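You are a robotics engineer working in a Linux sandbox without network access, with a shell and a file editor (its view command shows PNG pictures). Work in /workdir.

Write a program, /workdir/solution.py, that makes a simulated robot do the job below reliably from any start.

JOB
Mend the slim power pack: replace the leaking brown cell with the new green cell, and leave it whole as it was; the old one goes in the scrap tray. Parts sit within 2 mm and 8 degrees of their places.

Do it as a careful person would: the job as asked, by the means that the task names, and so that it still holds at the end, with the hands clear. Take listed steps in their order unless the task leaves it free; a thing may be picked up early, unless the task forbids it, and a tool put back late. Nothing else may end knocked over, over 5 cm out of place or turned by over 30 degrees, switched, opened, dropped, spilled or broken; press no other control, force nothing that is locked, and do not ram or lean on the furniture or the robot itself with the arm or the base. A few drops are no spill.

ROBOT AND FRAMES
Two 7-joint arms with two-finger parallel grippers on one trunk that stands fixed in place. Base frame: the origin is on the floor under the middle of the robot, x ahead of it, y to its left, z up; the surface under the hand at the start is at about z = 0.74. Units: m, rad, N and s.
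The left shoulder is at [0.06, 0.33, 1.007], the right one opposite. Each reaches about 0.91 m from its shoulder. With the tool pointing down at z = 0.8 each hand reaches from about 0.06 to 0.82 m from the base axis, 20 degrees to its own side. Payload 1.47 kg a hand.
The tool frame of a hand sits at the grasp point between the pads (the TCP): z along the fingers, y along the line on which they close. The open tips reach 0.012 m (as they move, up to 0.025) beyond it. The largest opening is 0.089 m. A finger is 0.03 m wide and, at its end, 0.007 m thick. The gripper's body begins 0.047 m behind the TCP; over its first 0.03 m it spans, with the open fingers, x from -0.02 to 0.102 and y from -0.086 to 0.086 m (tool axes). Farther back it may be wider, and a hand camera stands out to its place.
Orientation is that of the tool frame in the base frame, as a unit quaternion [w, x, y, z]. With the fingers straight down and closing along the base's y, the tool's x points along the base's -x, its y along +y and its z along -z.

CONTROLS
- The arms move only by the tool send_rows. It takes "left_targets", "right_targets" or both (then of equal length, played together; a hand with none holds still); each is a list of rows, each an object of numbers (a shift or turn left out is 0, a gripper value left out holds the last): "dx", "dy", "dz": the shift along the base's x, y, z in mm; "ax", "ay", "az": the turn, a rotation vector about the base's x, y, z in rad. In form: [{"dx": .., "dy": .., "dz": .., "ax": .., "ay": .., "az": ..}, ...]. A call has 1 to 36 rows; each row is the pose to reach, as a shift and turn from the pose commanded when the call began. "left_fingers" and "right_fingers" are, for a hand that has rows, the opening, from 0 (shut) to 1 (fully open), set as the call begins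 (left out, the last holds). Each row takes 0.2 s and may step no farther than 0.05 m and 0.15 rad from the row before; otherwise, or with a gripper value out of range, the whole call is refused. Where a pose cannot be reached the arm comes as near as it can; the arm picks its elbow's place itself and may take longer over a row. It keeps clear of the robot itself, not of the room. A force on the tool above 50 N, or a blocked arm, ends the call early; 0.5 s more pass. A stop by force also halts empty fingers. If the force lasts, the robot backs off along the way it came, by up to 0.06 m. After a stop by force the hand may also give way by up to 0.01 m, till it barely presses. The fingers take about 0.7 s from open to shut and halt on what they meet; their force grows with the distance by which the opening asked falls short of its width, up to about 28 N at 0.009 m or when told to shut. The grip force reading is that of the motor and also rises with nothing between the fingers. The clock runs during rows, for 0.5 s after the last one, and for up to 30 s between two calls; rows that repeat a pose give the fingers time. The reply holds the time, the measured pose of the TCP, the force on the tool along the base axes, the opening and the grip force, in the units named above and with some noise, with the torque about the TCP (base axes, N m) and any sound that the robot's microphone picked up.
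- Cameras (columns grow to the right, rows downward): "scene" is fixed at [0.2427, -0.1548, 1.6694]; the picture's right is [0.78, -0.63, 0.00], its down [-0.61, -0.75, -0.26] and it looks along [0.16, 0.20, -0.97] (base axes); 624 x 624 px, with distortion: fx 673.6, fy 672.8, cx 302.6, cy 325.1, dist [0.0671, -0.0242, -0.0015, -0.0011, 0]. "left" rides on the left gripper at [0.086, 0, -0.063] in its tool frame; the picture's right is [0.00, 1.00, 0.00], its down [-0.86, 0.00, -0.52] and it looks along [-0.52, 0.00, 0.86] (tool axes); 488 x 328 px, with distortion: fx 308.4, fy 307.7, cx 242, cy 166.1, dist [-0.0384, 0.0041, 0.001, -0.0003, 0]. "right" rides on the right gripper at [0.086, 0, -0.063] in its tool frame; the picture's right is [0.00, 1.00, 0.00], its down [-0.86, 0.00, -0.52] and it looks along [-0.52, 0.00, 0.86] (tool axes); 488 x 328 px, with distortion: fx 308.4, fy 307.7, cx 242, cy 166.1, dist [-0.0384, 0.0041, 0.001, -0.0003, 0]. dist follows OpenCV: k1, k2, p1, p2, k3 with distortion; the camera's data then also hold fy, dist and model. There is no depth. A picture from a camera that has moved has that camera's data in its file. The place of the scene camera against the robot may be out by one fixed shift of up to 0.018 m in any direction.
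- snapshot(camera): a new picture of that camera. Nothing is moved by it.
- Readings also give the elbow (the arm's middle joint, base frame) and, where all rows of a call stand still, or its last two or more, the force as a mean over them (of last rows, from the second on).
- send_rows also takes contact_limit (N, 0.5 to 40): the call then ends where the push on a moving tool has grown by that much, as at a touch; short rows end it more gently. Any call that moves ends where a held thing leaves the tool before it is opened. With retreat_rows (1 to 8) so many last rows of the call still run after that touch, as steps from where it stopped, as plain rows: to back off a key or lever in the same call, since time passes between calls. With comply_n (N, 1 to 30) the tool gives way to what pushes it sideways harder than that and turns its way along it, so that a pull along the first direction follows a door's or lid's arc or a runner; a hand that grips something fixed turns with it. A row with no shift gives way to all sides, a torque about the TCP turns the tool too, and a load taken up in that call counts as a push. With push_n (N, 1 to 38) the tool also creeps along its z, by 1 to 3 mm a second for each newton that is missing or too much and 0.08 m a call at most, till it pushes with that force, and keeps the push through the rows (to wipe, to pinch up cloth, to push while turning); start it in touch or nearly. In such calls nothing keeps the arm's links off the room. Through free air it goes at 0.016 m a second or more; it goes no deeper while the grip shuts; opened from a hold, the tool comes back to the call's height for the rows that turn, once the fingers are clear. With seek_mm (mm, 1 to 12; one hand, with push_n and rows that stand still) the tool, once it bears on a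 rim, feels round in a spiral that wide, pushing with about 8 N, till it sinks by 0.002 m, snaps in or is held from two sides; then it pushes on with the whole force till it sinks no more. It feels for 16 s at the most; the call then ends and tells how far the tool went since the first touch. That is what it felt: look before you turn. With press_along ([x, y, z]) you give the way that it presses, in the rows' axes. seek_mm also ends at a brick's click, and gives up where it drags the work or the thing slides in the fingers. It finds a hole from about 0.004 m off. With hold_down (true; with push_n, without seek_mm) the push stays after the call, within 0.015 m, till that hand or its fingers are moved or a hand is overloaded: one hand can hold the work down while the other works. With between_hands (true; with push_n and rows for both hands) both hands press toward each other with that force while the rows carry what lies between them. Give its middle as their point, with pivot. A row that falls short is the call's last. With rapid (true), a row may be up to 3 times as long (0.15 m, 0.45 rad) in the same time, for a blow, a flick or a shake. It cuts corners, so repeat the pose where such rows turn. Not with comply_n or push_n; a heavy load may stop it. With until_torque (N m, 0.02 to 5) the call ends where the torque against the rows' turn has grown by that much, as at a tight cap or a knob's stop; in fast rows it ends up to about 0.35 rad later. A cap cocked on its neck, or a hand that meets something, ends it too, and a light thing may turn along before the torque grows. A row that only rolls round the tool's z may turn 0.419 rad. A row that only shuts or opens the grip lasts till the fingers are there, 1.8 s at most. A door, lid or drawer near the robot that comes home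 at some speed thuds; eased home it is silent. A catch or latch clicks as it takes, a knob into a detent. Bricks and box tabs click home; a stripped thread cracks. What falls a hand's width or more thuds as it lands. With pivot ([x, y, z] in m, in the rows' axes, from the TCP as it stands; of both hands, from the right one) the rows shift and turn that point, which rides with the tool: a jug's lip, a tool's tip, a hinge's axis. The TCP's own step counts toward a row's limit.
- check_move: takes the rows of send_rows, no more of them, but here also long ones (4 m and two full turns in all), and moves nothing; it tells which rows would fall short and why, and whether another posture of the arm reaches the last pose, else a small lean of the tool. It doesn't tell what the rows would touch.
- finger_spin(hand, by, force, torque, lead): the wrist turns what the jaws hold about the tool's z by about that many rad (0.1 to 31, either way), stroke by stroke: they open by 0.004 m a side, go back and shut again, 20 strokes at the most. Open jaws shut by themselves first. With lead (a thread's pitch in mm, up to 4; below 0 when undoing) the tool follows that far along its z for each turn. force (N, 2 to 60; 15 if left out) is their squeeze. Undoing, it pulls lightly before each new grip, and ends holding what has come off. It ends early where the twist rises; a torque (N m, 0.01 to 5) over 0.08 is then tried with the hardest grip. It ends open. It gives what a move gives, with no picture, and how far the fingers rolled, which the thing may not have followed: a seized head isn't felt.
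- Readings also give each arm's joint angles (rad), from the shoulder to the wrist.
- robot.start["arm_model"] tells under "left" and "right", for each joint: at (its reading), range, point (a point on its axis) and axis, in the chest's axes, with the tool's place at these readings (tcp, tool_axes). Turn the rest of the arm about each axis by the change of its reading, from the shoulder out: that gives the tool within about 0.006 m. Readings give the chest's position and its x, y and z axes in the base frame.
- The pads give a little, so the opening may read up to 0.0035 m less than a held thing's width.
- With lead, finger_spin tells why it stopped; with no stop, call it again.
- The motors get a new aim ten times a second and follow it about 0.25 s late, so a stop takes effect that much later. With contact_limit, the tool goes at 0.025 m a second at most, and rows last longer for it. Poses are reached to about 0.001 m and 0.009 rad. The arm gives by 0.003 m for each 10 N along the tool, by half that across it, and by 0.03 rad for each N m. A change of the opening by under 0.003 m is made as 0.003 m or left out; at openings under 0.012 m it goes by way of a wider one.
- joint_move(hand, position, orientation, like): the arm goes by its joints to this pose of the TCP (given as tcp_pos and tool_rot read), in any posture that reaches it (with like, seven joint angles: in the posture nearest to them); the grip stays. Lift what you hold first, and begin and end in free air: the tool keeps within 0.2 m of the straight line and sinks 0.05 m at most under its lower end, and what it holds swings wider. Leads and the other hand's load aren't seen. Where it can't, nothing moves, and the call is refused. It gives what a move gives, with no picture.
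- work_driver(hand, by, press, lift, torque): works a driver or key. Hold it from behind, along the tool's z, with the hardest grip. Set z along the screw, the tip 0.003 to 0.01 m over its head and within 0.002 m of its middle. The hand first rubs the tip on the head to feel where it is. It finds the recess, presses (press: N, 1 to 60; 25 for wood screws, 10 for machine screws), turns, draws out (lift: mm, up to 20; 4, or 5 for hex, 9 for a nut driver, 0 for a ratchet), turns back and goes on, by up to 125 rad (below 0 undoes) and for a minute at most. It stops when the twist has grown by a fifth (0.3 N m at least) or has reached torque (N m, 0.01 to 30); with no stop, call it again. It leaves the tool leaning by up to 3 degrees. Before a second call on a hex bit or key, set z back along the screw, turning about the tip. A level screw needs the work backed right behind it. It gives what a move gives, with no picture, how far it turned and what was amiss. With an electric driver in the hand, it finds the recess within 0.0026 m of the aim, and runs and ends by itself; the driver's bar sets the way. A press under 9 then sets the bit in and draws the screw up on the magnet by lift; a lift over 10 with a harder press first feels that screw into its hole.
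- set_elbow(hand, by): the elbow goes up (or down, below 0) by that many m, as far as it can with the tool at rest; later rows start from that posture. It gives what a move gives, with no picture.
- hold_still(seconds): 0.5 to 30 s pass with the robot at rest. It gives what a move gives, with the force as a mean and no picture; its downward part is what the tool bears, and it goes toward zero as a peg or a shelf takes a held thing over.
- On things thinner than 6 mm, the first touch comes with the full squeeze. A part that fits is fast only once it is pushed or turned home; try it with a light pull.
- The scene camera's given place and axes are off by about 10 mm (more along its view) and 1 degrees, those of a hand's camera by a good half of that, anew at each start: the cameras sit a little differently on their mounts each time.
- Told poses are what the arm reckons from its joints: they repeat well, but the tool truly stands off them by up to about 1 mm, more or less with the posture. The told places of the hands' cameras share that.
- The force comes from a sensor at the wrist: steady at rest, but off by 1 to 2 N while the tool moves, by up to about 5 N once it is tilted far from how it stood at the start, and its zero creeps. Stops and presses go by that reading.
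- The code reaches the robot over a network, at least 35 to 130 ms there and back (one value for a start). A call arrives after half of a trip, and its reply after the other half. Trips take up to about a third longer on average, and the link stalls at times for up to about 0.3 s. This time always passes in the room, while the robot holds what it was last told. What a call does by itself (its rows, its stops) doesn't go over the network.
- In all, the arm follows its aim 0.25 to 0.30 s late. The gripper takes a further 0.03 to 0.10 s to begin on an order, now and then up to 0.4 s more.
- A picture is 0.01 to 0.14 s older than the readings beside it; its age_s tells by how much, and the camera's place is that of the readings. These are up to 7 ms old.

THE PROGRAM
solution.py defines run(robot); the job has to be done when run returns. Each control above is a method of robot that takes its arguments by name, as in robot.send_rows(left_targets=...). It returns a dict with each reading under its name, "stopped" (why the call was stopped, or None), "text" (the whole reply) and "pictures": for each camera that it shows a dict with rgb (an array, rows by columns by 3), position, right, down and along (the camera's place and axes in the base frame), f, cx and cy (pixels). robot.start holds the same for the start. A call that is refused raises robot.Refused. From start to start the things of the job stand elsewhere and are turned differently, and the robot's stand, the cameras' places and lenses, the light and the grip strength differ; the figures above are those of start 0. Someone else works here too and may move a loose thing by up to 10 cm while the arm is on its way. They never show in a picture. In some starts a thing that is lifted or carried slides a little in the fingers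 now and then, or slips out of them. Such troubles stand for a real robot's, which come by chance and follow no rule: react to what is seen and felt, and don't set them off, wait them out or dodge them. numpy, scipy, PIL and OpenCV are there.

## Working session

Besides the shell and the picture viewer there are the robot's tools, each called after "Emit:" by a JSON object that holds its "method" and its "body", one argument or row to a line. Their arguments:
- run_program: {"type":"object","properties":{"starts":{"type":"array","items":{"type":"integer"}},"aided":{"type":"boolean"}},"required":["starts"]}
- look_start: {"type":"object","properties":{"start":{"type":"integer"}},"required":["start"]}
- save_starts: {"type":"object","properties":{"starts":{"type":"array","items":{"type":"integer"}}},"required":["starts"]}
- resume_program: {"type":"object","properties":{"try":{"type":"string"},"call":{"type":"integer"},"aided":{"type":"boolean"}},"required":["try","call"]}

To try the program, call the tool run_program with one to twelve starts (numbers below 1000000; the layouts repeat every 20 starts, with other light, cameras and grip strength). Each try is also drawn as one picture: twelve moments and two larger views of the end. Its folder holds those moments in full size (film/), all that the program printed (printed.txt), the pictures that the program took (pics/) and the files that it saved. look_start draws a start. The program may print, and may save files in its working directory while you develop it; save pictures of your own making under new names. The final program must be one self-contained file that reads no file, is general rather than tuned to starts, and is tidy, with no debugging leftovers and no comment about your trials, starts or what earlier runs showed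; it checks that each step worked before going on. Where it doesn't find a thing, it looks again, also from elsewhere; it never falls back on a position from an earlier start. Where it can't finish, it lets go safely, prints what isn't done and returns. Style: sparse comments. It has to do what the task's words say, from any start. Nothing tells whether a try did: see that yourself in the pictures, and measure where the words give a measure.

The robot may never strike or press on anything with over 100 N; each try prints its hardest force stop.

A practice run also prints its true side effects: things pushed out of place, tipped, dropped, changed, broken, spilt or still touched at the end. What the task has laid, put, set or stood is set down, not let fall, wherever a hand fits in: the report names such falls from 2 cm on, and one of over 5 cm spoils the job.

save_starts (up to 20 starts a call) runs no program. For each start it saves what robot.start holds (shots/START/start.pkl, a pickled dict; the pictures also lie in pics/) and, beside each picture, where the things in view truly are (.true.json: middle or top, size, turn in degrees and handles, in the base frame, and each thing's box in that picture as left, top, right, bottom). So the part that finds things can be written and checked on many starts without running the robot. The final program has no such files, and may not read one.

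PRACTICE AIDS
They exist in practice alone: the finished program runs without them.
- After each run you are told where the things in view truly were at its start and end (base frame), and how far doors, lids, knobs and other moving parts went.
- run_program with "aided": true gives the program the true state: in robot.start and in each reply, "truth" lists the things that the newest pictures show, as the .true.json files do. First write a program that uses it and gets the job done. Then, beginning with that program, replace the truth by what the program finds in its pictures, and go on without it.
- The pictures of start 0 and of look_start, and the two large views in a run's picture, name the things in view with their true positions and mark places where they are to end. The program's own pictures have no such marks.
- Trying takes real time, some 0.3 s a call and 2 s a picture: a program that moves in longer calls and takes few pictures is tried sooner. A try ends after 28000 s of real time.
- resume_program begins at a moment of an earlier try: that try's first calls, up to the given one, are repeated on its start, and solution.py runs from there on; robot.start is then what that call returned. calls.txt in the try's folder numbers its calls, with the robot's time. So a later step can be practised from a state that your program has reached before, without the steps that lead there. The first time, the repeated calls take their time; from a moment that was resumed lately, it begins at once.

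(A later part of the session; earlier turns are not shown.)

```bash
mkdir -p /workdir/dev; cd /workdir; cat > dev/lib0.py <<'EOF'
import numpy as np, pickle, time
from scipy.spatial.transform import Rotation as Rot

def q2R(q): return Rot.from_quat([q[1],q[2],q[3],q[0]]).as_matrix()
def R2q(R):
    x,y,z,w=Rot.from_matrix(R).as_quat(); return [float(w),float(x),float(y),float(z)]
def Rz(a): return Rot.from_rotvec([0,0,a]).as_matrix()
def Ry(a): return Rot.from_rotvec([0,a,0]).as_matrix()
def Rx(a): return Rot.from_rotvec([a,0,0]).as_matrix()
DOWN=np.diag([-1.,1,-1])
D=np.pi/180
class Bot:
    def __init__(s,robot):
        s.r=robot; s.last=robot.start; s.cmd={}
        for h in('left','right'): s.sync(h)
        s.n=0
    def pose(s,h): return np.array(s.last[h+'_tcp_pos']),q2R(s.last[h+'_tool_rot'])
    def sync(s,h): s.cmd[h]=s.pose(h)
    def show(s,h,tag=''):
        L=s.last
        print(tag,'t',L['t'],h,L[h+'_tcp_pos'],'cmd',np.round(s.cmd[h][0],4),'F',L[h+'_ft_force'],'T',L[h+'_torque'],'gap',L[h+'_finger_gap'],'gf',L[h+'_grasp_force'],'stop',L['stopped'],'|',[l for l in L['text'].split('\n') if not l.startswith(('t:','left_','right_','chest'))])
    def move(s,h,p=None,R=None,fingers=None,step=0.04,astep=0.13,hold=0,n=None,**kw):
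        p0,R0=s.cmd[h]
        p=p0 if p is None else np.array(p,float); R=R0 if R is None else R
        rv=Rot.from_matrix(R@R0.T).as_rotvec()
        if n is None: n=int(max(1,np.ceil(np.linalg.norm(p-p0)/step),np.ceil(np.linalg.norm(rv)/astep)))
        if n+hold>36:
            s.move(h,(p+p0)/2,Rot.from_rotvec(rv/2).as_matrix()@R0,fingers,step,astep,0,**kw)
            if s.last['stopped']: return s.last
            return s.move(h,p,R,None,step,astep,hold,**kw)
        rows=[]
        for i in list(range(1,n+1))+[n]*hold:
            d=(p-p0)*i/n*1000; a=rv*i/n
            rows.append(dict(dx=d[0],dy=d[1],dz=d[2],ax=a[0],ay=a[1],az=a[2]))
        rows=[{k:float(v) for k,v in r.items()} for r in rows]
        a={h+'_targets':rows}
        if fingers is not None: a[h+'_fingers']=float(fingers)
        s.last=s.r.send_rows(**a,**kw)
        s.cmd[h]=(p,R)
        if s.last['stopped']: s.sync(h)
        return s.last
    def snap(s,cam,name=None):
        r=s.r.snapshot(camera=cam)
        s.n+=1
        pickle.dump(r,open(f'snap_{name or s.n}.pkl','wb'))
        return r
    def truth(s,name,r=None):
        T=(r or s.r.start)['truth']
        if isinstance(T,dict): T=T['things']
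        return [t for t in T if t['name']==name][0]
def cam_pose(target,dist,yaw,pitch):
    """tool pose so that the camera looks at target; pitch 0 = straight down"""
    R=Rz(yaw)@Ry(np.arctan2(.5174,.8557)-pitch)@DOWN
    al=R@np.array([-.5174,0,.8557])
    c=np.array(target)-al*dist
    return c-R@np.array([.086,0,-.063]),R
EOF
cat > dev/e1.py <<'EOF'
def run(robot):
    b=Bot(robot)
    print(robot.start.get('truth'))
    print([m for m in dir(robot) if not m.startswith('_')])
    P=np.array([0.481,-0.161,0.767])
    t=time.time()
    r=b.move('right',[0.35,-0.42,1.07]); print(time.time()-t, r['text'], r.keys(), r['pictures'].keys())
    for i,(tg,d,yaw,pitch) in enumerate([(P,0.22,-8,0),(P,0.135,-8,0),(P,0.15,-8,30),(P,0.16,-8,55),(P,0.15,-98,40),([0.475,0.15,0.76],0.15,0,25),([0.392,0.181,0.75],0.14,0,10),([0.368,-0.013,0.75],0.2,0,10)]):
        p,R=cam_pose(tg,d,yaw*D,pitch*D)
        b.move('left',p,R,hold=1); b.show('left')
        t=time.time(); r=b.snap('left'); print(time.time()-t)
    print(r['text'],r.keys())
    b.move('left',[0.4,0.3,1.0],DOWN)
    p,R=cam_pose([0.725,0.043,0.873],0.28,8*D,45*D)
    b.move('left',p,R,hold=1); b.show('left');b.snap('left')
    b.snap('scene')
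EOF
cat dev/lib0.py dev/e1.py > solution.py
```

```text
(no output)
```

Emit:
{"method": "run_program", "body": {
  "starts": [0],
  "aided": true
}}

```text
start 0: the program ran to its end; ended at 24 s after 21 calls; force stops 0; side effects: none; picture: runs/002_start0/film.png
truly, at the start (base frame, m): slim power pack middle [0.481, -0.161, 0.753], turned -98.0 degrees; green cell middle [0.392, 0.181, 0.748], turned 97.0 degrees; cell cover middle [0.483, -0.144, 0.757], turned -98.0 degrees; w scrap top [0.368, -0.013, 0.744], turned 3.0 degrees; scrap tray middle [0.368, -0.013, 0.755], turned 3.0 degrees; cell rest middle [0.475, 0.15, 0.75], turned -90.0 degrees; leaflet middle [0.725, 0.043, 0.873], turned -82.0 degrees; ink refill middle [0.455, -0.6, 0.797], turned -90.0 degrees
truly, at the end (base frame, m): slim power pack middle [0.481, -0.161, 0.753], turned -98.0 degrees; green cell middle [0.392, 0.181, 0.748], turned 97.0 degrees; cell cover middle [0.483, -0.144, 0.757], turned -98.0 degrees; w scrap top [0.368, -0.013, 0.744], turned 3.0 degrees; leaflet middle [0.725, 0.043, 0.873], turned -82.0 degrees; cell rest middle [0.475, 0.15, 0.75], turned -90.0 degrees; ink refill middle [0.455, -0.6, 0.797], turned -90.0 degrees; refill board middle [0.455, -0.63, 0.757], turned -90.0 degrees; scrap tray middle [0.368, -0.013, 0.755], turned 3.0 degrees; refill spring middle [0.455, -0.66, 0.754], turned -90.0 degrees
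', 'right_grasp_force', 'right_joint angles', 'right_elbow', "right joints allow a turn about the tool's z of", 'chest position', 'chest axes', 'truth', 'pictures']) dict_keys([])
 t 3.5 left [0.4882, -0.1162, 0.9273] cmd [ 0.5216 -0.1667  0.8886] F [0.5, 0.2, 0.7] T [-0.03, 0.03, 0.03] gap 0.089 gf 0.0 stop None | ['left hand out of reach, approached as far as the arm can: row 7 (row 7: the arm is stretched; short by 0.036 m and 0.07 rad)', "left joints allow a turn about the tool's z of: [0.698, -5.585]"]
0.3437683582305908
 t 5.2 left [0.4882, -0.1152, 0.842] cmd [ 0.5216 -0.1667  0.8036] F [0.5, 0.0, 0.2] T [0.0, 0.06, 0.01] gap 0.089 gf 0.1 stop None | ["left joints allow a turn about the tool's z of: [0.698, -5.76]"]
0.5082247257232666
 t 7.0 left [0.4574, -0.1116, 0.8705] cmd [ 0.4906 -0.1624  0.8322] F [0.3, 0.1, 0.1] T [-0.02, 0.05, 0.0] gap 0.089 gf 0.0 stop None | ["left joints allow a turn about the tool's z of: [0.873, -5.934]"]
0.315976619720459
 t 8.7 left [0.4213, -0.1067, 0.8742] cmd [ 0.4543 -0.1573  0.8359] F [0.4, 0.0, 0.2] T [-0.02, 0.07, 0.0] gap 0.089 gf 0.0 stop None | ["left joints allow a turn about the tool's z of: [1.396, -5.934]"]
0.3020591735839844
 t 11.8 left [0.4447, -0.1079, 0.8727] cmd [ 0.4812 -0.1593  0.8329] F [0.3, 0.1, 0.6] T [0.0, 0.07, -0.02] gap 0.089 gf 0.1 stop None | ['left hand out of reach, approached as far as the arm can: row 12 (row 12: joint 7 at its end (1 is at the shoulder); short by 0.001 m and 0.087 rad)', "left joints allow a turn about the tool's z of: [0.0, -6.283]"]
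0.6355109214782715
 t 15.5 left [0.4531, 0.2016, 0.8629] cmd [0.4904 0.15   0.8241] F [0.1, 0.1, 0.2] T [-0.02, 0.01, 0.0] gap 0.089 gf 0.0 stop None | ["left joints allow a turn about the tool's z of: [1.396, -5.411]"]
0.3597695827484131
 t 17.0 left [0.3882, 0.232, 0.837] cmd [0.4252 0.181  0.7981] F [0.0, 0.0, 0.1] T [0.0, 0.0, 0.0] gap 0.089 gf 0.1 stop None | ["left joints allow a turn about the tool's z of: [1.396, -5.585]"]
0.5363178253173828
 t 19.1 left [0.3537, 0.0376, 0.8961] cmd [ 0.3907 -0.013   0.8572] F [0.4, -0.2, 0.3] T [0.04, 0.05, 0.01] gap 0.089 gf 0.1 stop None | ["left joints allow a turn about the tool's z of: [1.745, -5.236]"]
0.3010392189025879
taken dict_keys(['stopped', 'text', 'taken', 'truth', 'pictures'])
 t 24.1 left [0.5899, 0.0801, 1.0696] cmd [0.6266 0.0292 1.0304] F [-0.2, -0.1, 0.2] T [0.0, -0.02, 0.01] gap 0.089 gf 0.0 stop None | ["left joints allow a turn about the tool's z of: [1.396, -4.887]"]
```

```bash
cd /workdir; ls runs/002_start0 runs/002_start0/pics; cat runs/002_start0/calls.txt | cut -c1-200 | head -8; head -c 3000 runs/002_start0/printed.txt | tail -c 1900; cat > dev/mont.py <<'EOF'
import sys,glob
from PIL import Image, ImageDraw
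def mont(files,out,cols=3,scale=1.0,crop=None):
    ims=[Image.open(f).convert('RGB') for f in files]
    if crop: ims=[i.crop(crop) for i in ims]
    w=int(max(i.width for i in ims)*scale);h=int(max(i.height for i in ims)*scale)
    cols=min(cols,len(ims))
    W=Image.new('RGB',(cols*w,((len(ims)-1)//cols+1)*h))
    for k,(i,f) in enumerate(zip(ims,files)):
        j=i.resize((int(i.width*scale),int(i.height*scale)),Image.BICUBIC)
        ImageDraw.Draw(j).text((3,3),f[-32:],fill=(255,255,0))
        W.paste(j,((k%cols)*w,(k//cols)*h))
    W.save(out)
if __name__=='__main__':
    mont(sys.argv[3:],'/tmp/m.png',int(sys.argv[1]),float(sys.argv[2]))
EOF
python3 dev/mont.py 3 1.3 $(ls runs/002_start0/pics/*left.png | tail -9)
```

```text
runs/002_start0:
calls.txt
film
film.png
pics
printed.txt
snap_1.pkl
snap_10.pkl
snap_2.pkl
snap_3.pkl
snap_4.pkl
snap_5.pkl
snap_6.pkl
snap_7.pkl
snap_8.pkl
snap_9.pkl
solution.py

runs/002_start0/pics:
000_left.json
000_left.png
000_right.json
000_right.png
000_scene.json
000_scene.png
003_left.json
003_left.png
006_left.json
006_left.png
008_left.json
008_left.png
010_left.json
010_left.png
013_left.json
013_left.png
015_left.json
015_left.png
018_left.json
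018_left.png
020_left.json
020_left.png
024_left.json
024_left.png
025_scene.json
025_scene.png
1 1.2 s send_rows
2 3.5 s send_rows
3 3.6 s snapshot
4 5.2 s send_rows
5 5.2 s snapshot
6 7.0 s send_rows
7 7.1 s snapshot
8 8.7 s send_rows
565620422363 t: 1.2
left_tcp_pos: [0.3897, 0.039, 1.0467]
left_tool_rot: [0.001, 0.001, 1.0, 0.0]
left_ft_force: [0.2, -0.5, 0.1]
left_torque: [0.07, 0.03, 0.01]
left_finger_gap: 0.089
left_grasp_force: 0.0
left_joint angles: [0.707, -0.136, 0.016, 1.96, 0.002, 1.316, -2.421]
left_elbow: [0.0691, 0.3211, 1.3039]
right_tcp_pos: [0.349, -0.4203, 1.0698]
right_tool_rot: [0.0, 0.0, 1.0, 0.001]
right_ft_force: [-0.4, 0.5, -0.1]
right_torque: [-0.08, -0.05, 0.01]
right_finger_gap: 0.089
right_grasp_force: 0.1
right_joint angles: [-1.115, -0.747, 0.545, 2.267, 0.361, 1.546, 2.435]
right_elbow: [0.0109, -0.1691, 1.253]
right joints allow a turn about the tool's z of: [1.745, -6.283]
chest position: [0.0002, 0.0001, 1.007]
chest axes: [[1.0, 0.0, 0.0], [0.0, 1.0, 0.0001], [0.0, -0.0001, 1.0]] dict_keys(['stopped', 'text', 't', 'left_tcp_pos', 'left_tool_rot', 'left_ft_force', 'left_torque', 'left_finger_gap', 'left_grasp_force', 'left_joint angles', 'left_elbow', 'right_tcp_pos', 'right_tool_rot', 'right_ft_force', 'right_torque', 'right_finger_gap', 'right_grasp_force', 'right_joint angles', 'right_elbow', "right joints allow a turn about the tool's z of", 'chest position', 'chest axes', 'truth', 'pictures']) dict_keys([])
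 t 3.5 left [0.4882, -0.1162, 0.9273] cmd [ 0.5216 -0.1667  0.8886] F [0.5, 0.2, 0.7] T [-0.03, 0.03, 0.03] gap 0.089 gf 0.0 stop None | ['left hand out of reach, approached as far as the arm can: row 7 (row 7: the arm is stretched; short by 0.036 m and 0.07 rad)', "left joints allow a turn about the tool's z of: [0.698, -5.585]"]
0.3437683582305908
 t 5.2 left [0.4882, -0.1152, 0.842] cmd [ 0.5216 -0.1667  0.8036] F [0.5, 0.0, 0.2] T [0.0, 0.06, 0.01] gap 0.089 gf 0.1 stop None | ["left joints allow a turn about the tool's z of: [0.698, -5.76]"]
0.5082247257232666
 t 7.0 left [0.4574, -0.1116, 0.8705] cmd [ 0.4906 -0.1624  0.8322] F [0.3, 0.1, 0.1] T [-0.0
```

View /tmp/m.png

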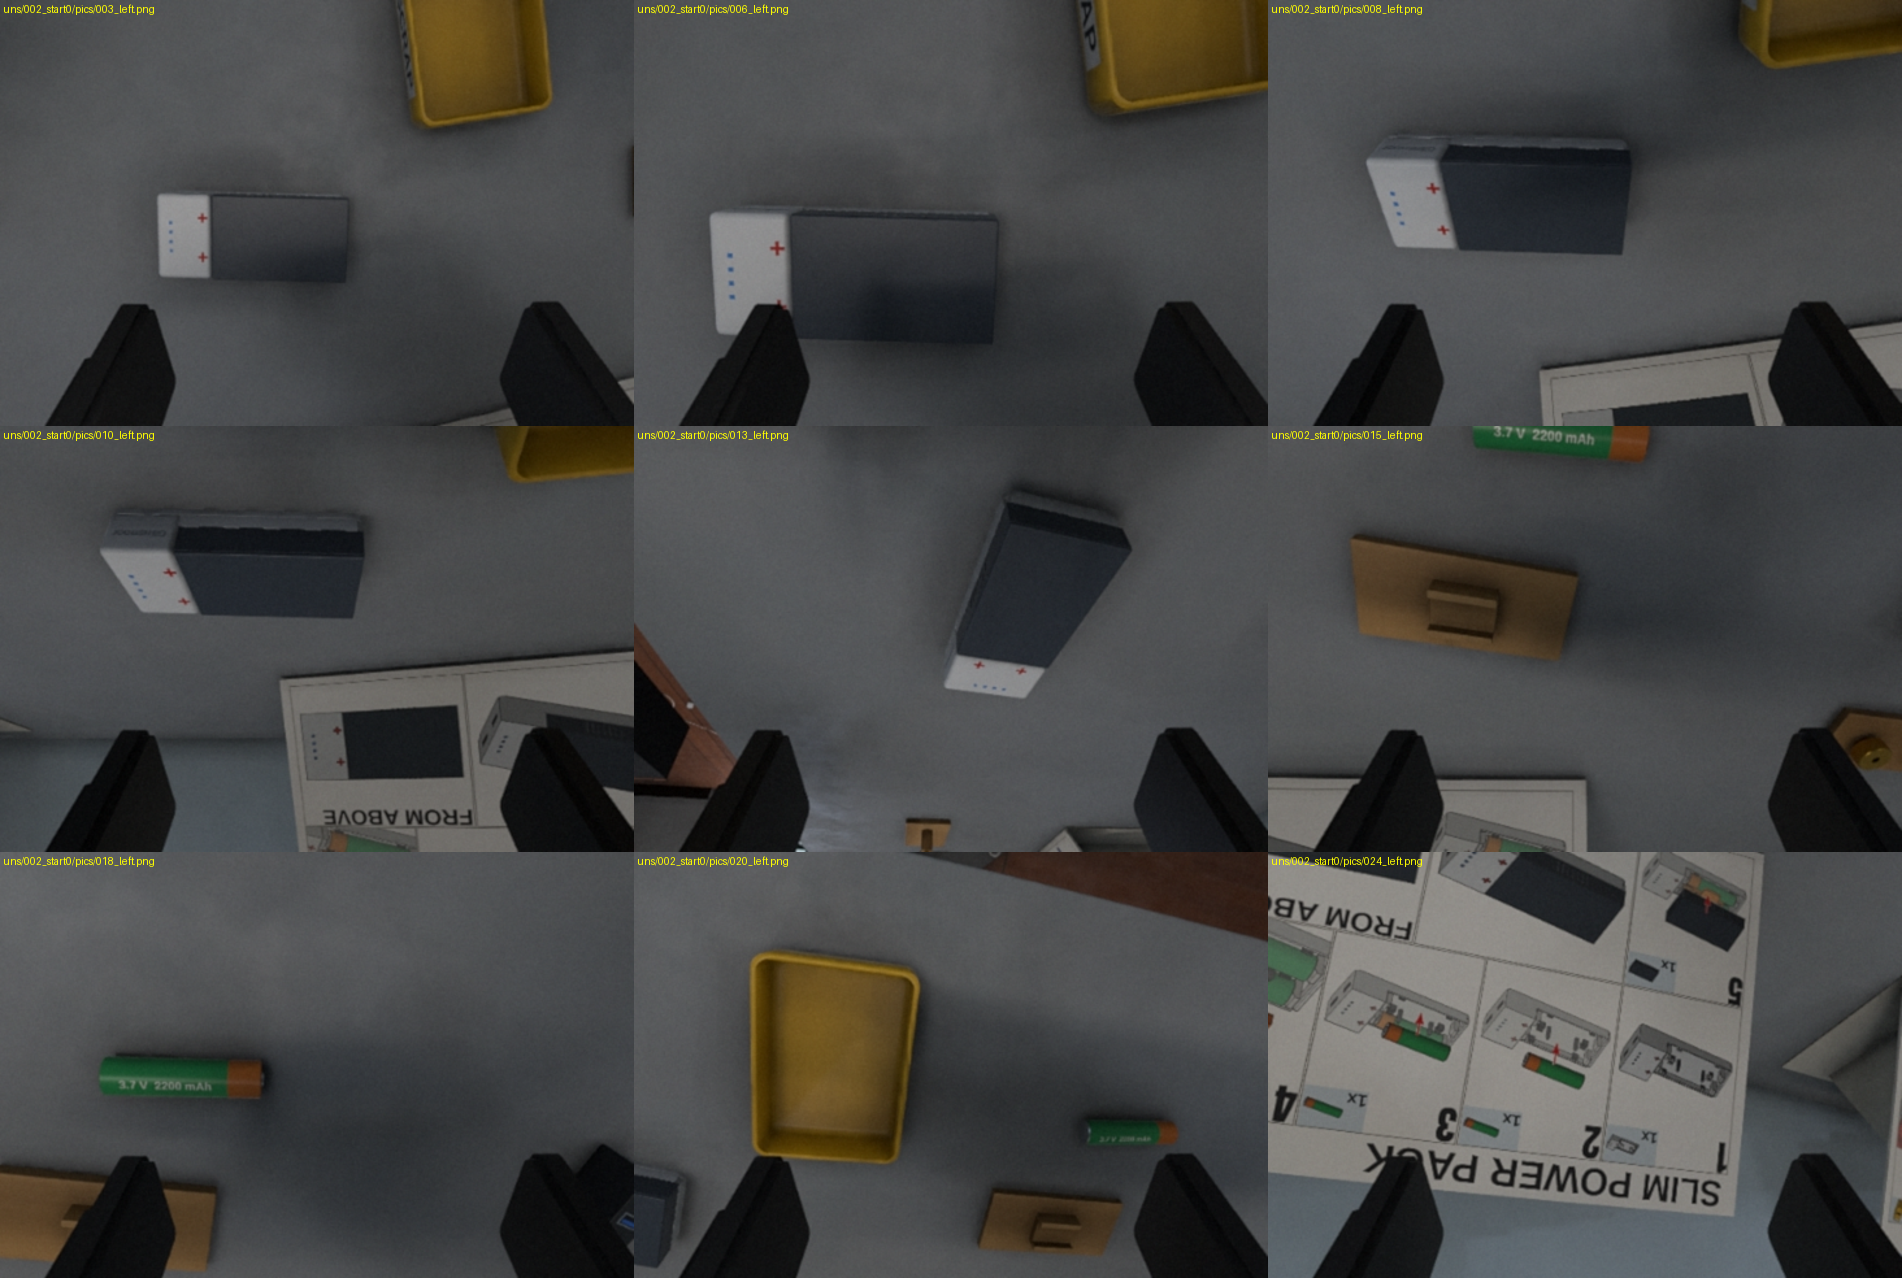

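```bash
cd /workdir; python3 -c "
from PIL import Image
import numpy as np
def g(i): return Image.fromarray((255*(np.asarray(i)/255.)**0.6).astype('uint8'))
a=g(Image.open('runs/002_start0/pics/010_left.png').convert('RGB').crop((70,55,290,155)).rotate(180).resize((1320,600),Image.BICUBIC))
b=g(Image.open('runs/002_start0/pics/024_left.png').convert('RGB').crop((0,0,380,200)).rotate(180).resize((1330,700),Image.BICUBIC))
W=Image.new('RGB',(1330,1300));W.paste(a,(0,0));W.paste(b,(0,600));W.save('/tmp/m.png')"
```

```text
(no output)
```

View /tmp/m.png

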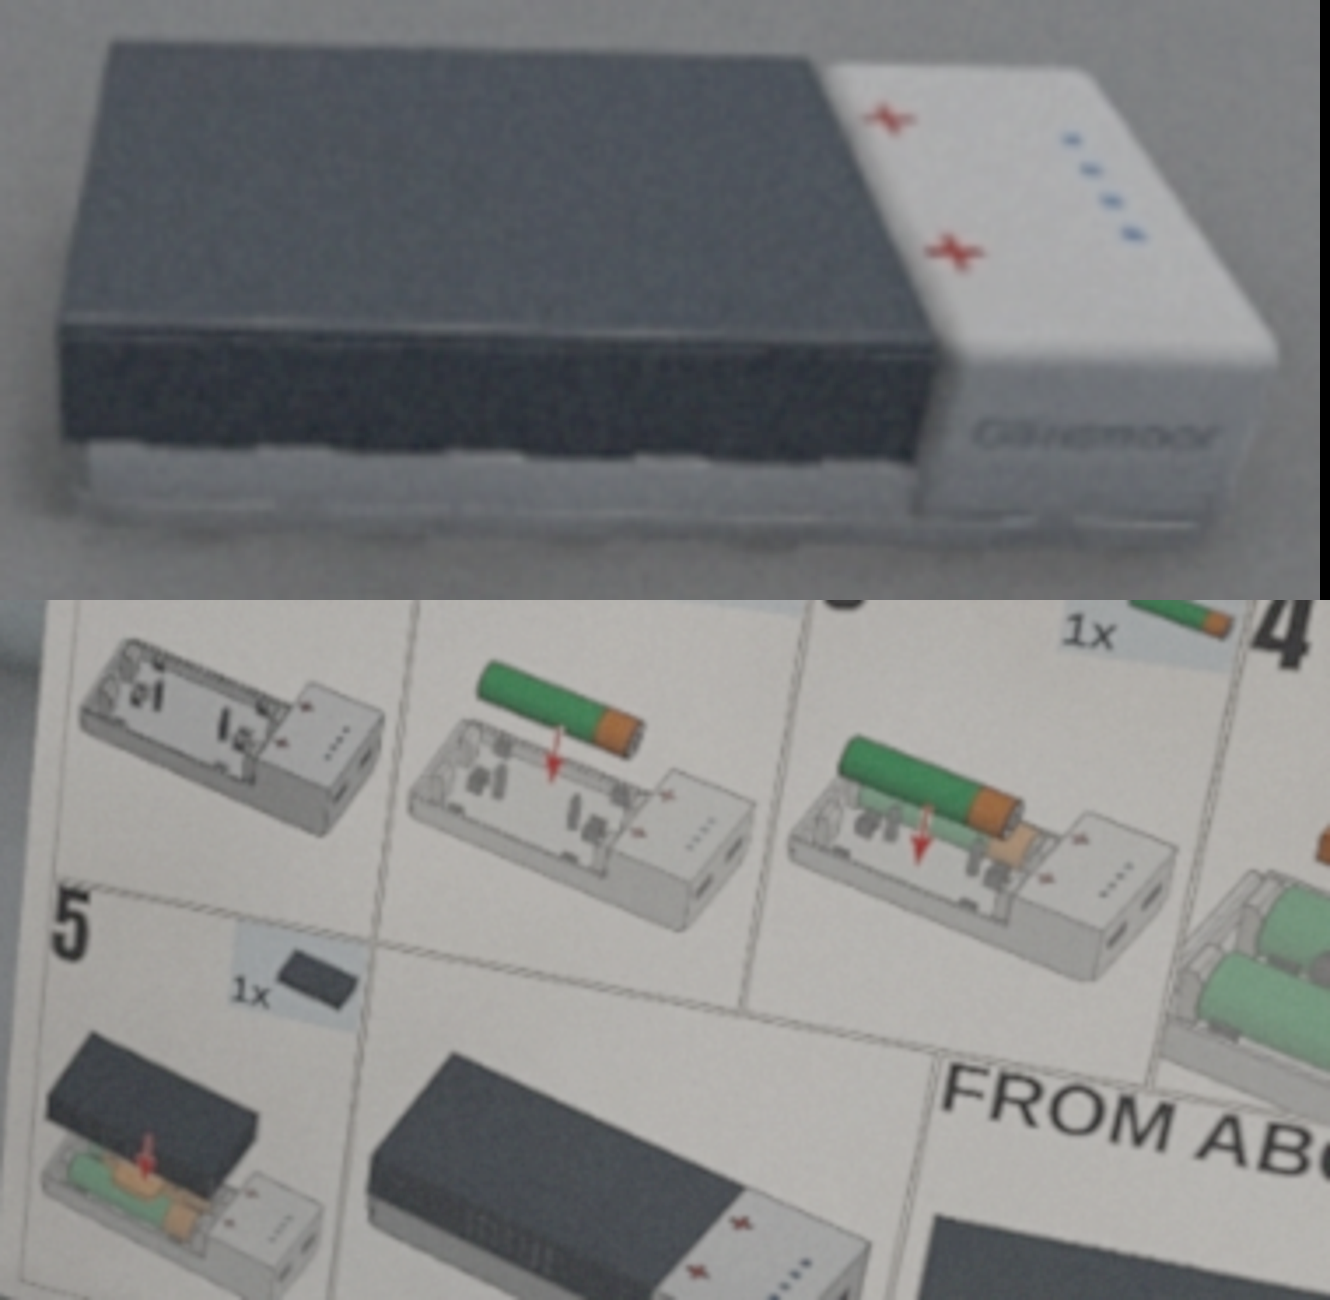

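```bash
cd /workdir; cat > dev/e2.py <<'EOF'
def run(robot):
    b=Bot(robot)
    b.move('right',[0.35,-0.42,1.07])
    b.move('left',[0.5,0.02,0.80],DOWN)
    for g in [1,0.8,0.62,0.45,0.3,0.18,0.0]:
        b.move('left',[0.5,0.02,0.775],fingers=g,hold=4); b.show('left',f'g{g}')
        b.snap('left',f'g{g}')
        b.move('left',[0.5,0.02,0.745],step=0.001,contact_limit=2.0); b.show('left','  touch')
        b.move('left',[0.5,0.02,0.775]); b.show('left','  up'); b.sync('left')
    b.move('left',[0.5,0.02,0.85],fingers=0.85)
    for k in range(1,3):
        b.move('left',[0.48,-0.02,0.85],Rz(k*131*D)@DOWN); b.show('left'); print(b.last['left_joint angles'])
    c=np.array([0.483,-0.144,0])
    b.move('left',c+[0,0,0.85]); b.show('left');print(b.last['left_joint angles']);b.snap('left')
    b.move('left',c+[0,0,0.775]); b.show('left');b.snap('left')
    b.move('left',fingers=0.5,hold=4); b.show('left');b.snap('left')
    for k in range(1,5):
        b.move('left',c+[0,0,0.775+k*0.003],hold=2); b.show('left')
        print([(t['name'],t['centre'],t['tilt']) for t in b.snap('left')['truth'] if 'centre' in t])
    b.snap('scene')
EOF
cat dev/lib0.py dev/e2.py > solution.py
```

```text
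(no output)
```

Emit:
{"method": "run_program", "body": {
  "starts": [0],
  "aided": true
}}

```text
start 0: the program ran to its end; ended at 66 s after 48 calls; force stops 0; side effects: w bank cover is still touched; picture: runs/003_start0/film.png
truly, at the start (base frame, m): slim power pack middle [0.481, -0.161, 0.753], turned -98.0 degrees; green cell middle [0.392, 0.181, 0.748], turned 97.0 degrees; cell cover middle [0.483, -0.144, 0.757], turned -98.0 degrees; w scrap top [0.368, -0.013, 0.744], turned 3.0 degrees; scrap tray middle [0.368, -0.013, 0.755], turned 3.0 degrees; cell rest middle [0.475, 0.15, 0.75], turned -90.0 degrees; leaflet middle [0.725, 0.043, 0.873], turned -82.0 degrees; ink refill middle [0.455, -0.6, 0.797], turned -90.0 degrees
truly, at the end (base frame, m): slim power pack middle [0.481, -0.161, 0.765], turned -98.0 degrees; green cell middle [0.392, 0.181, 0.748], turned 97.0 degrees; cell cover middle [0.484, -0.144, 0.769], turned -98.0 degrees; scrap tray middle [0.368, -0.013, 0.755], turned 3.0 degrees; cell rest middle [0.475, 0.15, 0.75], turned -90.0 degrees; leaflet middle [0.725, 0.043, 0.873], turned -82.0 degrees; ink refill middle [0.455, -0.6, 0.797], turned -90.0 degrees; refill board middle [0.455, -0.63, 0.757], turned -90.0 degrees; refill spring middle [0.455, -0.66, 0.754], turned -90.0 degrees
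z of: [5.585, -1.222]"]
[1.248, 0.763, -0.576, 1.401, 0.433, 1.105, 2.039]
 t 59.1 left [0.4837, -0.1438, 0.7755] cmd [ 0.483 -0.144  0.775] F [0.3, 0.2, 0.5] T [-0.02, 0.04, 0.01] gap 0.0762 gf 0.0 stop None | ["left joints allow a turn about the tool's z of: [5.76, -1.222]"]
 t 61.0 left [0.4835, -0.1439, 0.7754] cmd [ 0.483 -0.144  0.775] F [0.2, 0.4, 0.8] T [-0.02, 0.02, 0.01] gap 0.0541 gf 23.9 stop None | ["left joints allow a turn about the tool's z of: [5.76, -1.222]"]
 t 62.3 left [0.4837, -0.1439, 0.7779] cmd [ 0.483 -0.144  0.778] F [0.3, 0.0, -1.4] T [0.03, 0.05, 0.0] gap 0.0541 gf 23.0 stop None | ["left joints allow a turn about the tool's z of: [5.76, -1.222]"]
[('slim power pack', [0.481, -0.161, 0.756], 0), ('green cell', [0.392, 0.181, 0.748], 0), ('cell cover', [0.484, -0.144, 0.76], 0), ('scrap tray', [0.368, -0.013, 0.755], 0), ('leaflet', [0.725, 0.043, 0.873], 0), ('ink refill', [0.455, -0.6, 0.797], 0), ('refill board', [0.455, -0.63, 0.757], 0)]
 t 63.6 left [0.4839, -0.1439, 0.7809] cmd [ 0.483 -0.144  0.781] F [0.7, 0.5, -1.3] T [-0.05, 0.09, 0.0] gap 0.0541 gf 22.9 stop None | ["left joints allow a turn about the tool's z of: [5.76, -1.222]"]
[('slim power pack', [0.481, -0.161, 0.759], 0), ('green cell', [0.392, 0.181, 0.748], 0), ('cell cover', [0.484, -0.144, 0.763], 0), ('scrap tray', [0.368, -0.013, 0.755], 0), ('leaflet', [0.725, 0.043, 0.873], 0), ('ink refill', [0.455, -0.6, 0.797], 0), ('refill board', [0.455, -0.63, 0.757], 0)]
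 t 64.9 left [0.4839, -0.1438, 0.7839] cmd [ 0.483 -0.144  0.784] F [0.1, 0.0, -1.2] T [0.03, 0.01, 0.01] gap 0.0541 gf 23.1 stop None | ["left joints allow a turn about the tool's z of: [5.76, -1.222]"]
[('slim power pack', [0.481, -0.161, 0.762], 0), ('green cell', [0.392, 0.181, 0.748], 0), ('cell cover', [0.484, -0.144, 0.765], 0), ('scrap tray', [0.368, -0.013, 0.755], 0), ('leaflet', [0.725, 0.043, 0.873], 0), ('ink refill', [0.455, -0.6, 0.797], 0), ('refill board', [0.455, -0.63, 0.757], 0)]
 t 66.2 left [0.4836, -0.1437, 0.7871] cmd [ 0.483 -0.144  0.787] F [0.1, -0.2, -1.5] T [0.06, 0.01, 0.0] gap 0.0541 gf 23.0 stop None | ["left joints allow a turn about the tool's z of: [5.76, -1.222]"]
[('slim power pack', [0.481, -0.161, 0.765], 0), ('green cell', [0.392, 0.181, 0.748], 0), ('cell cover', [0.484, -0.144, 0.769], 0), ('scrap tray', [0.368, -0.013, 0.755], 0), ('leaflet', [0.725, 0.043, 0.873], 0), ('ink refill', [0.455, -0.6, 0.797], 0), ('refill board', [0.455, -0.63, 0.757], 0)]
```

```bash
cd /workdir; cat runs/003*/printed.txt | sed 's/"left joints allow.*//' | cut -c1-330
```

```text
g1 t 4.8 left [0.4996, 0.0197, 0.7747] cmd [0.5   0.02  0.775] F [0.3, 0.0, 0.3] T [0.0, 0.05, 0.0] gap 0.089 gf 0.1 stop None | [
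  touch t 10.4 left [0.4999, 0.0195, 0.7528] cmd [0.4999 0.0195 0.7528] F [0.4, -0.6, 0.5] T [0.09, 0.05, 0.0] gap 0.089 gf 0.0 stop stopped in row 25 (left hand): the force on the tool changed by as much as was asked; the commanded pose now lies on the row's line, as far along as the tool got | [
  up t 11.2 left [0.4991, 0.0207, 0.775] cmd [0.5   0.02  0.775] F [-0.1, 0.2, 0.1] T [-0.02, -0.01, 0.0] gap 0.089 gf 0.1 stop None | [
g0.8 t 12.8 left [0.5002, 0.0197, 0.7753] cmd [0.5   0.02  0.775] F [-0.1, -0.2, 0.4] T [0.02, -0.01, 0.0] gap 0.0707 gf 0.1 stop None | [
  touch t 17.2 left [0.5008, 0.0196, 0.7592] cmd [0.5008 0.0196 0.7592] F [0.2, -0.2, 0.5] T [0.03, 0.03, 0.0] gap 0.0707 gf 0.3 stop stopped in row 19 (left hand): the force on the tool changed by as much as was asked; the commanded pose now lies on the row's line, as far along as the tool got | [
  up t 18.1 left [0.5001, 0.0206, 0.775] cmd [0.5   0.02  0.775] F [0.2, -0.1, 0.2] T [0.0, 0.03, 0.0] gap 0.0707 gf 0.0 stop None | [
g0.62 t 19.9 left [0.4997, 0.0195, 0.7752] cmd [0.5   0.02  0.775] F [0.4, -0.3, -0.1] T [0.04, 0.06, 0.0] gap 0.0547 gf 0.0 stop None | [
  touch t 23.5 left [0.5, 0.0192, 0.7627] cmd [0.5    0.0192 0.7627] F [-0.1, -0.3, 1.1] T [0.06, 0.01, 0.0] gap 0.0547 gf 0.3 stop stopped in row 15 (left hand): the force on the tool changed by as much as was asked; the commanded pose now lies on the row's line, as far along as the tool got | [
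  up t 24.3 left [0.5, 0.0207, 0.7744] cmd [0.5   0.02  0.775] F [0.0, -0.1, 0.0] T [0.01, 0.01, 0.0] gap 0.0547 gf 0.0 stop None | [
g0.45 t 26.1 left [0.5, 0.0193, 0.7755] cmd [0.5   0.02  0.775] F [0.3, 0.0, 0.4] T [0.01, 0.05, 0.0] gap 0.04 gf 0.0 stop None | [
  touch t 29.4 left [0.4997, 0.0193, 0.7649] cmd [0.4997 0.0193 0.7649] F [0.6, -0.3, 0.7] T [0.04, 0.08, 0.01] gap 0.04 gf 0.1 stop stopped in row 13 (left hand): the force on the tool changed by as much as was asked; the commanded pose now lies on the row's line, as far along as the tool got | [
  up t 30.3 left [0.5004, 0.0204, 0.7749] cmd [0.5   0.02  0.775] F [0.3, 0.1, 0.3] T [-0.01, 0.05, 0.0] gap 0.04 gf 0.1 stop None | [
g0.3 t 32.1 left [0.4997, 0.0196, 0.7749] cmd [0.5   0.02  0.775] F [0.5, 0.0, -0.2] T [0.0, 0.07, 0.0] gap 0.0269 gf 0.0 stop None | [
  touch t 35.0 left [0.4997, 0.0194, 0.7657] cmd [0.4997 0.0194 0.7657] F [0.3, 0.1, 0.5] T [0.0, 0.06, 0.0] gap 0.0269 gf 0.1 stop stopped in row 11 (left hand): the force on the tool changed by as much as was asked; the commanded pose now lies on the row's line, as far along as the tool got | [
  up t 35.8 left [0.5, 0.0208, 0.7748] cmd [0.5   0.02  0.775] F [0.2, 0.0, 0.6] T [-0.01, 0.03, 0.0] gap 0.0269 gf 0.2 stop None | [
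g0.18 t 37.6 left [0.4997, 0.0199, 0.7751] cmd [0.5   0.02  0.775] F [0.1, -0.1, 0.3] T [0.02, 0.02, 0.0] gap 0.016 gf 0.0 stop None | [
  touch t 40.7 left [0.5003, 0.0193, 0.7659] cmd [0.5003 0.0193 0.7659] F [0.3, -0.1, 0.6] T [0.0, 0.04, 0.0] gap 0.016 gf 0.0 stop stopped in row 12 (left hand): the force on the tool changed by as much as was asked; the commanded pose now lies on the row's line, as far along as the tool got | [
  up t 41.5 left [0.4994, 0.0213, 0.7747] cmd [0.5   0.02  0.775] F [0.2, -0.2, 0.1] T [0.03, 0.04, 0.0] gap 0.016 gf 0.1 stop None | [
g0.0 t 43.1 left [0.5005, 0.0191, 0.775] cmd [0.5   0.02  0.775] F [0.0, 0.0, -0.1] T [-0.01, 0.01, 0.01] gap 0.0 gf 23.0 stop None | [
  touch t 46.3 left [0.5002, 0.0195, 0.7652] cmd [0.5002 0.0195 0.7652] F [0.3, -0.1, 0.4] T [0.03, 0.06, 0.01] gap 0.0 gf 22.9 stop stopped in row 13 (left hand): the force on the tool changed by as much as was asked; the commanded pose now lies on the row's line, as far along as the tool got | [
  up t 47.1 left [0.4997, 0.0197, 0.7747] cmd [0.5   0.02  0.775] F [0.3, -0.2, 0.4] T [0.03, 0.05, 0.0] gap 0.0 gf 22.4 stop None | [
 t 52.3 left [0.481, -0.0197, 0.8507] cmd [ 0.48 -0.02  0.85] F [0.4, 0.1, 0.6] T [0.0, 0.06, 0.01] gap 0.0762 gf 0.2 stop None | [
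[0.953, 0.4, -0.288, 1.883, 0.148, 0.876, -0.264]
 t 56.5 left [0.4808, -0.0197, 0.8497] cmd [ 0.48 -0.02  0.85] F [0.3, 0.3, 0.7] T [-0.06, 0.04, 0.01] gap 0.0762 gf 0.1 stop None | [
[1.306, 0.485, -0.691, 1.874, 0.386, 0.916, 1.869]
 t 57.9 left [0.4839, -0.1436, 0.8499] cmd [ 0.483 -0.144  0.85 ] F [0.2, 0.2, 0.6] T [-0.03, 0.02, 0.0] gap 0.0762 gf 0.1 stop None | [
[1.248, 0.763, -0.576, 1.401, 0.433, 1.105, 2.039]
 t 59.1 left [0.4837, -0.1438, 0.7755] cmd [ 0.483 -0.144  0.775] F [0.3, 0.2, 0.5] T [-0.02, 0.04, 0.01] gap 0.0762 gf 0.0 stop None | [
 t 61.0 left [0.4835, -0.1439, 0.7754] cmd [ 0.483 -0.144  0.775] F [0.2, 0.4, 0.8] T [-0.02, 0.02, 0.01] gap 0.0541 gf 23.9 stop None | [
 t 62.3 left [0.4837, -0.1439, 0.7779] cmd [ 0.483 -0.144  0.778] F [0.3, 0.0, -1.4] T [0.03, 0.05, 0.0] gap 0.0541 gf 23.0 stop None | [
[('slim power pack', [0.481, -0.161, 0.756], 0), ('green cell', [0.392, 0.181, 0.748], 0), ('cell cover', [0.484, -0.144, 0.76], 0), ('scrap tray', [0.368, -0.013, 0.755], 0), ('leaflet', [0.725, 0.043, 0.873], 0), ('ink refill', [0.455, -0.6, 0.797], 0), ('refill board', [0.455, -0.63, 0.757], 0)]
 t 63.6 left [0.4839, -0.1439, 0.7809] cmd [ 0.483 -0.144  0.781] F [0.7, 0.5, -1.3] T [-0.05, 0.09, 0.0] gap 0.0541 gf 22.9 stop None | [
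[('slim power pack', [0.481, -0.161, 0.759], 0), ('green cell', [0.392, 0.181, 0.748], 0), ('cell cover', [0.484, -0.144, 0.763], 0), ('scrap tray', [0.368, -0.013, 0.755], 0), ('leaflet', [0.725, 0.043, 0.873], 0), ('ink refill', [0.455, -0.6, 0.797], 0), ('refill board', [0.455, -0.63, 0.757], 0)]
 t 64.9 left [0.4839, -0.1438, 0.7839] cmd [ 0.483 -0.144  0.784] F [0.1, 0.0, -1.2] T [0.03, 0.01, 0.01] gap 0.0541 gf 23.1 stop None | [
[('slim power pack', [0.481, -0.161, 0.762], 0), ('green cell', [0.392, 0.181, 0.748], 0), ('cell cover', [0.484, -0.144, 0.765], 0), ('scrap tray', [0.368, -0.013, 0.755], 0), ('leaflet', [0.725, 0.043, 0.873], 0), ('ink refill', [0.455, -0.6, 0.797], 0), ('refill board', [0.455, -0.63, 0.757], 0)]
 t 66.2 left [0.4836, -0.1437, 0.7871] cmd [ 0.483 -0.144  0.787] F [0.1, -0.2, -1.5] T [0.06, 0.01, 0.0] gap 0.0541 gf 23.0 stop None | [
[('slim power pack', [0.481, -0.161, 0.765], 0), ('green cell', [0.392, 0.181, 0.748], 0), ('cell cover', [0.484, -0.144, 0.769], 0), ('scrap tray', [0.368, -0.013, 0.755], 0), ('leaflet', [0.725, 0.043, 0.873], 0), ('ink refill', [0.455, -0.6, 0.797], 0), ('refill board', [0.455, -0.63, 0.757], 0)]
```

View /workdir/runs/003_start0/film.png

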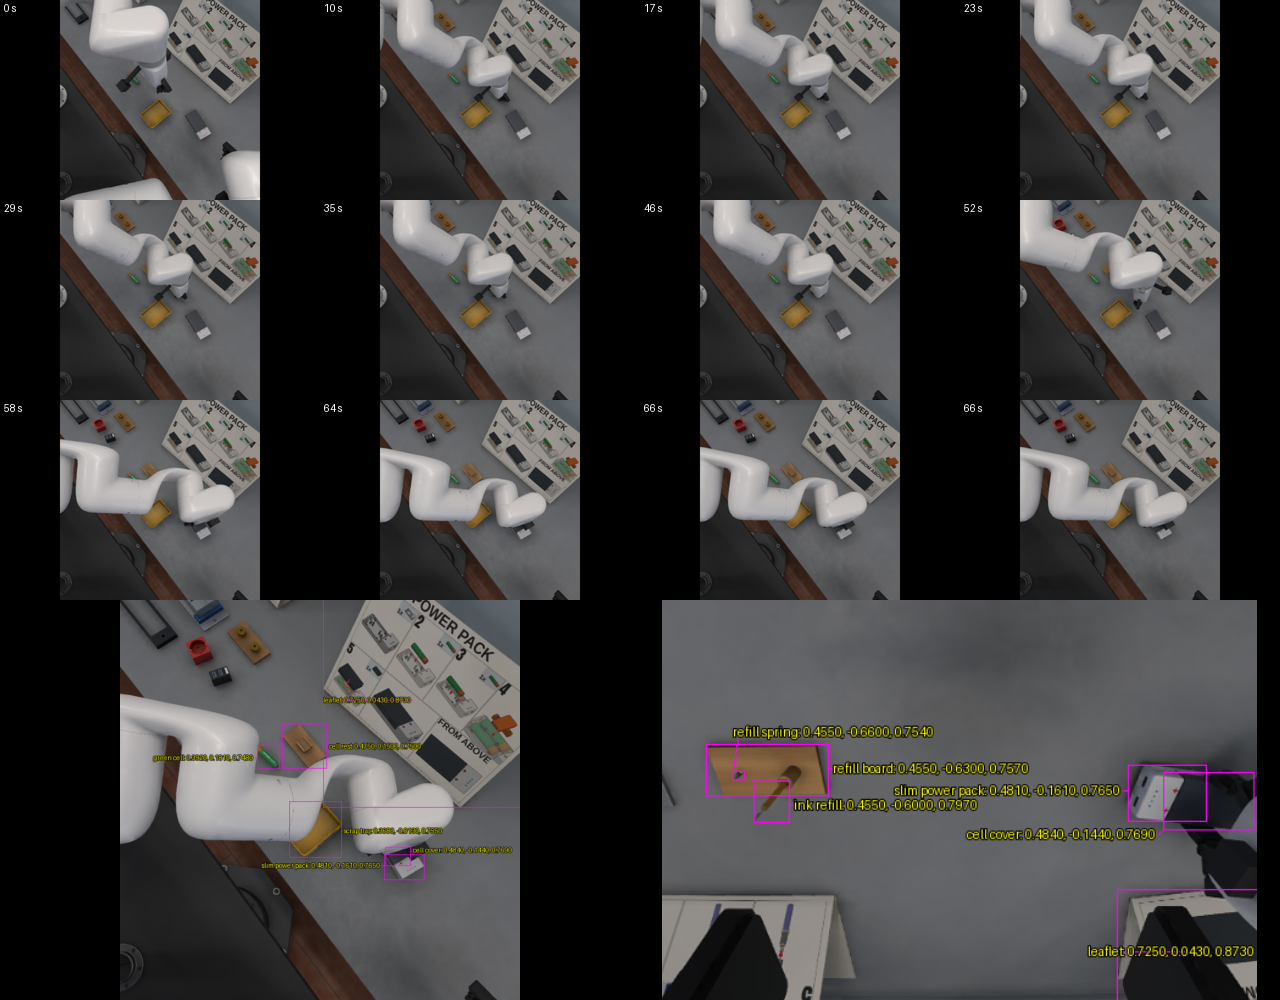

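```bash
cd /workdir; sed -i "s/not l.startswith(('t:','left_','right_','chest'))/not l.startswith(('t:','left_','right_','chest','left joints','right joints'))/" dev/lib0.py; cat >> dev/lib0.py <<'EOF'
def tr(r,names=('pack','cover','cell','keep','bridge','clip','hold')):
    return [(t['name'],t['centre'],t['yaw'],t['tilt']) for t in r['truth'] if 'centre' in t and any(n in t['name'] for n in names) and 'rest' not in t['name']]
EOF
cat > dev/e3.py <<'EOF'
def run(robot):
    b=Bot(robot)
    P=np.array([0.481,-0.161,0.]); Rp=Rz(-98*D)
    W=lambda x,y,z:P+Rp@np.array([x,y,z])
    b.move('left',[0.45,0.05,0.95],Rz(131*D)@DOWN,fingers=0.85)
    b.move('left',[0.48,-0.02,0.9],Rz(262*D)@DOWN); b.show('left')
    Rr=Rz(82*D)@Ry(-28*D)@DOWN
    tip=W(0.042,0,0.767)
    p=tip-Rr@np.array([-0.012,0,0.025])
    b.move('right',p+[0,0,0.1],Rr,fingers=0); b.show('right'); print(b.last['right_joint angles'])
    b.move('right',p+[0,0,0.008]); b.show('right')
    b.snap('left'); b.snap('right')
    b.move('right',p+[0,0,-0.008],step=0.002,contact_limit=3); b.show('right')
    b.move('right',hold=8,push_n=25,hold_down=True,press_along=[0,0,-1]); b.show('right')
    b.move('left',W(-0.017,0,0.86)); b.show('left');print(b.last['left_joint angles']);b.snap('left')
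    b.move('left',W(-0.017,0,0.7755)); b.show('left');b.snap('left')
    b.move('left',fingers=0.5,hold=4); b.show('left');b.snap('left')
    for k in range(1,9):
        b.move('left',W(-0.017,0,0.7755+k*0.0015),hold=2); b.show('left');b.show('right')
        print(tr(b.snap('right')))
    b.move('left',W(-0.017,0,0.85),hold=2); b.show('left');print(b.snap('left')['truth']);b.snap('right')
    b.snap('scene')
EOF
cat dev/lib0.py dev/e3.py > solution.py
```

```text
(no output)
```

Emit:
{"method": "run_program", "body": {
  "starts": [0],
  "aided": true
}}

```text
start 0: the program ran to its end; ended at 33 s after 34 calls; force stops 0; side effects: w bank is still touched; w bank cover is still touched; picture: runs/004_start0/film.png
truly, at the start (base frame, m): slim power pack middle [0.481, -0.161, 0.753], turned -98.0 degrees; green cell middle [0.392, 0.181, 0.748], turned 97.0 degrees; cell cover middle [0.483, -0.144, 0.757], turned -98.0 degrees; w scrap top [0.368, -0.013, 0.744], turned 3.0 degrees; scrap tray middle [0.368, -0.013, 0.755], turned 3.0 degrees; cell rest middle [0.475, 0.15, 0.75], turned -90.0 degrees; leaflet middle [0.725, 0.043, 0.873], turned -82.0 degrees; ink refill middle [0.455, -0.6, 0.797], turned -90.0 degrees
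truly, at the end (base frame, m): slim power pack middle [0.484, -0.16, 0.753], turned -96.0 degrees; cell clamp middle [0.485, -0.144, 0.759], turned -96.0 degrees; green cell middle [0.498, -0.146, 0.752], turned -96.0 degrees; cell cover middle [0.483, -0.144, 0.83], turned -97.0 degrees; leaking brown cell middle [0.473, -0.143, 0.752], turned -96.0 degrees; w scrap top [0.368, -0.013, 0.744], turned 3.0 degrees; scrap tray middle [0.368, -0.013, 0.755], turned 3.0 degrees; leaflet middle [0.725, 0.043, 0.873], turned -82.0 degrees; cell rest middle [0.475, 0.15, 0.75], turned -90.0 degrees
4715 -0.2248  0.7917] F [-1.1, -0.3, 24.9] T [-0.02, 0.14, 0.04] gap 0.0 gf 22.3 stop None | []
[('slim power pack', [0.484, -0.16, 0.753], -96.0, 0), ('green cell', [0.392, 0.181, 0.748], 97.0, 0), ('cell cover', [0.484, -0.143, 0.763], -97.0, 1)]
 t 30.1 left [0.4834, -0.1427, 0.7853] cmd [ 0.4834 -0.1442  0.786 ] F [1.2, 2.5, -0.6] T [0.14, 0.1, 0.09] gap 0.0544 gf 23.4 stop None | []
 t 30.1 right [0.4767, -0.226, 0.7903] cmd [ 0.4715 -0.2248  0.7917] F [-1.6, -1.1, 24.7] T [-0.06, 0.15, 0.02] gap 0.0 gf 21.3 stop None | []
[('slim power pack', [0.484, -0.16, 0.753], -96.0, 0), ('green cell', [0.392, 0.181, 0.748], 97.0, 0), ('cell cover', [0.483, -0.143, 0.765], -97.0, 1)]
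 t 31.3 left [0.4831, -0.1429, 0.7869] cmd [ 0.4834 -0.1442  0.7875] F [0.7, 2.7, -0.6] T [0.1, 0.04, 0.08] gap 0.0544 gf 23.6 stop None | []
 t 31.3 right [0.4767, -0.226, 0.7903] cmd [ 0.4715 -0.2248  0.7917] F [-1.5, -1.2, 24.3] T [-0.11, 0.16, 0.01] gap 0.0 gf 22.0 stop None | []
[('slim power pack', [0.484, -0.16, 0.753], -96.0, 0), ('green cell', [0.392, 0.181, 0.748], 97.0, 0), ('cell cover', [0.483, -0.143, 0.766], -97.0, 1)]
 t 32.8 left [0.4832, -0.1441, 0.8504] cmd [ 0.4834 -0.1442  0.85  ] F [-0.1, -0.3, 0.1] T [0.04, -0.01, 0.0] gap 0.0544 gf 23.6 stop None | []
[{'name': 'slim power pack', 'centre': [0.484, -0.16, 0.753], 'size': [0.12, 0.054, 0.027], 'yaw': -96.0, 'tilt': 0, 'foot_top_z': [0.74, 0.767]}, {'name': 'cell clamp', 'centre': [0.485, -0.144, 0.759], 'size': [0.042, 0.04, 0.012], 'yaw': -96.0, 'tilt': 0, 'foot_top_z': [0.753, 0.764]}, {'name': 'green cell', 'centre': [0.498, -0.146, 0.752], 'size': [0.065, 0.016, 0.016], 'yaw': -96.0, 'tilt': 5, 'foot_top_z': [0.743, 0.761]}, {'name': 'green cell', 'centre': [0.392, 0.181, 0.748], 'size': [0.065, 0.016, 0.016], 'yaw': 97.0, 'tilt': 0, 'foot_top_z': [0.74, 0.756]}, {'name': 'cell cover', 'centre': [0.483, -0.144, 0.83], 'size': [0.086, 0.054, 0.02], 'yaw': -97.0, 'tilt': 1, 'foot_top_z': [0.819, 0.841]}, {'name': 'leaking brown cell', 'centre': [0.473, -0.143, 0.752], 'size': [0.065, 0.016, 0.016], 'yaw': -96.0, 'tilt': 0, 'foot_top_z': [0.744, 0.76]}, {'name': 'w scrap', 'top': [0.368, -0.013, 0.744], 'size': [0.104, 0.074], 'yaw': 3.0}, {'name': 'scrap tray', 'centre': [0.368, -0.013, 0.755], 'size': [0.11, 0.08, 0.03], 'yaw': 3.0, 'tilt': 0, 'foot_top_z': [0.74, 0.77]}, {'name': 'leaflet', 'centre': [0.725, 0.043, 0.873], 'size': [0.42, 0.193, 0.265], 'yaw': -82.0, 'tilt': 0, 'foot_top_z': [0.74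, 1.005]}]
```

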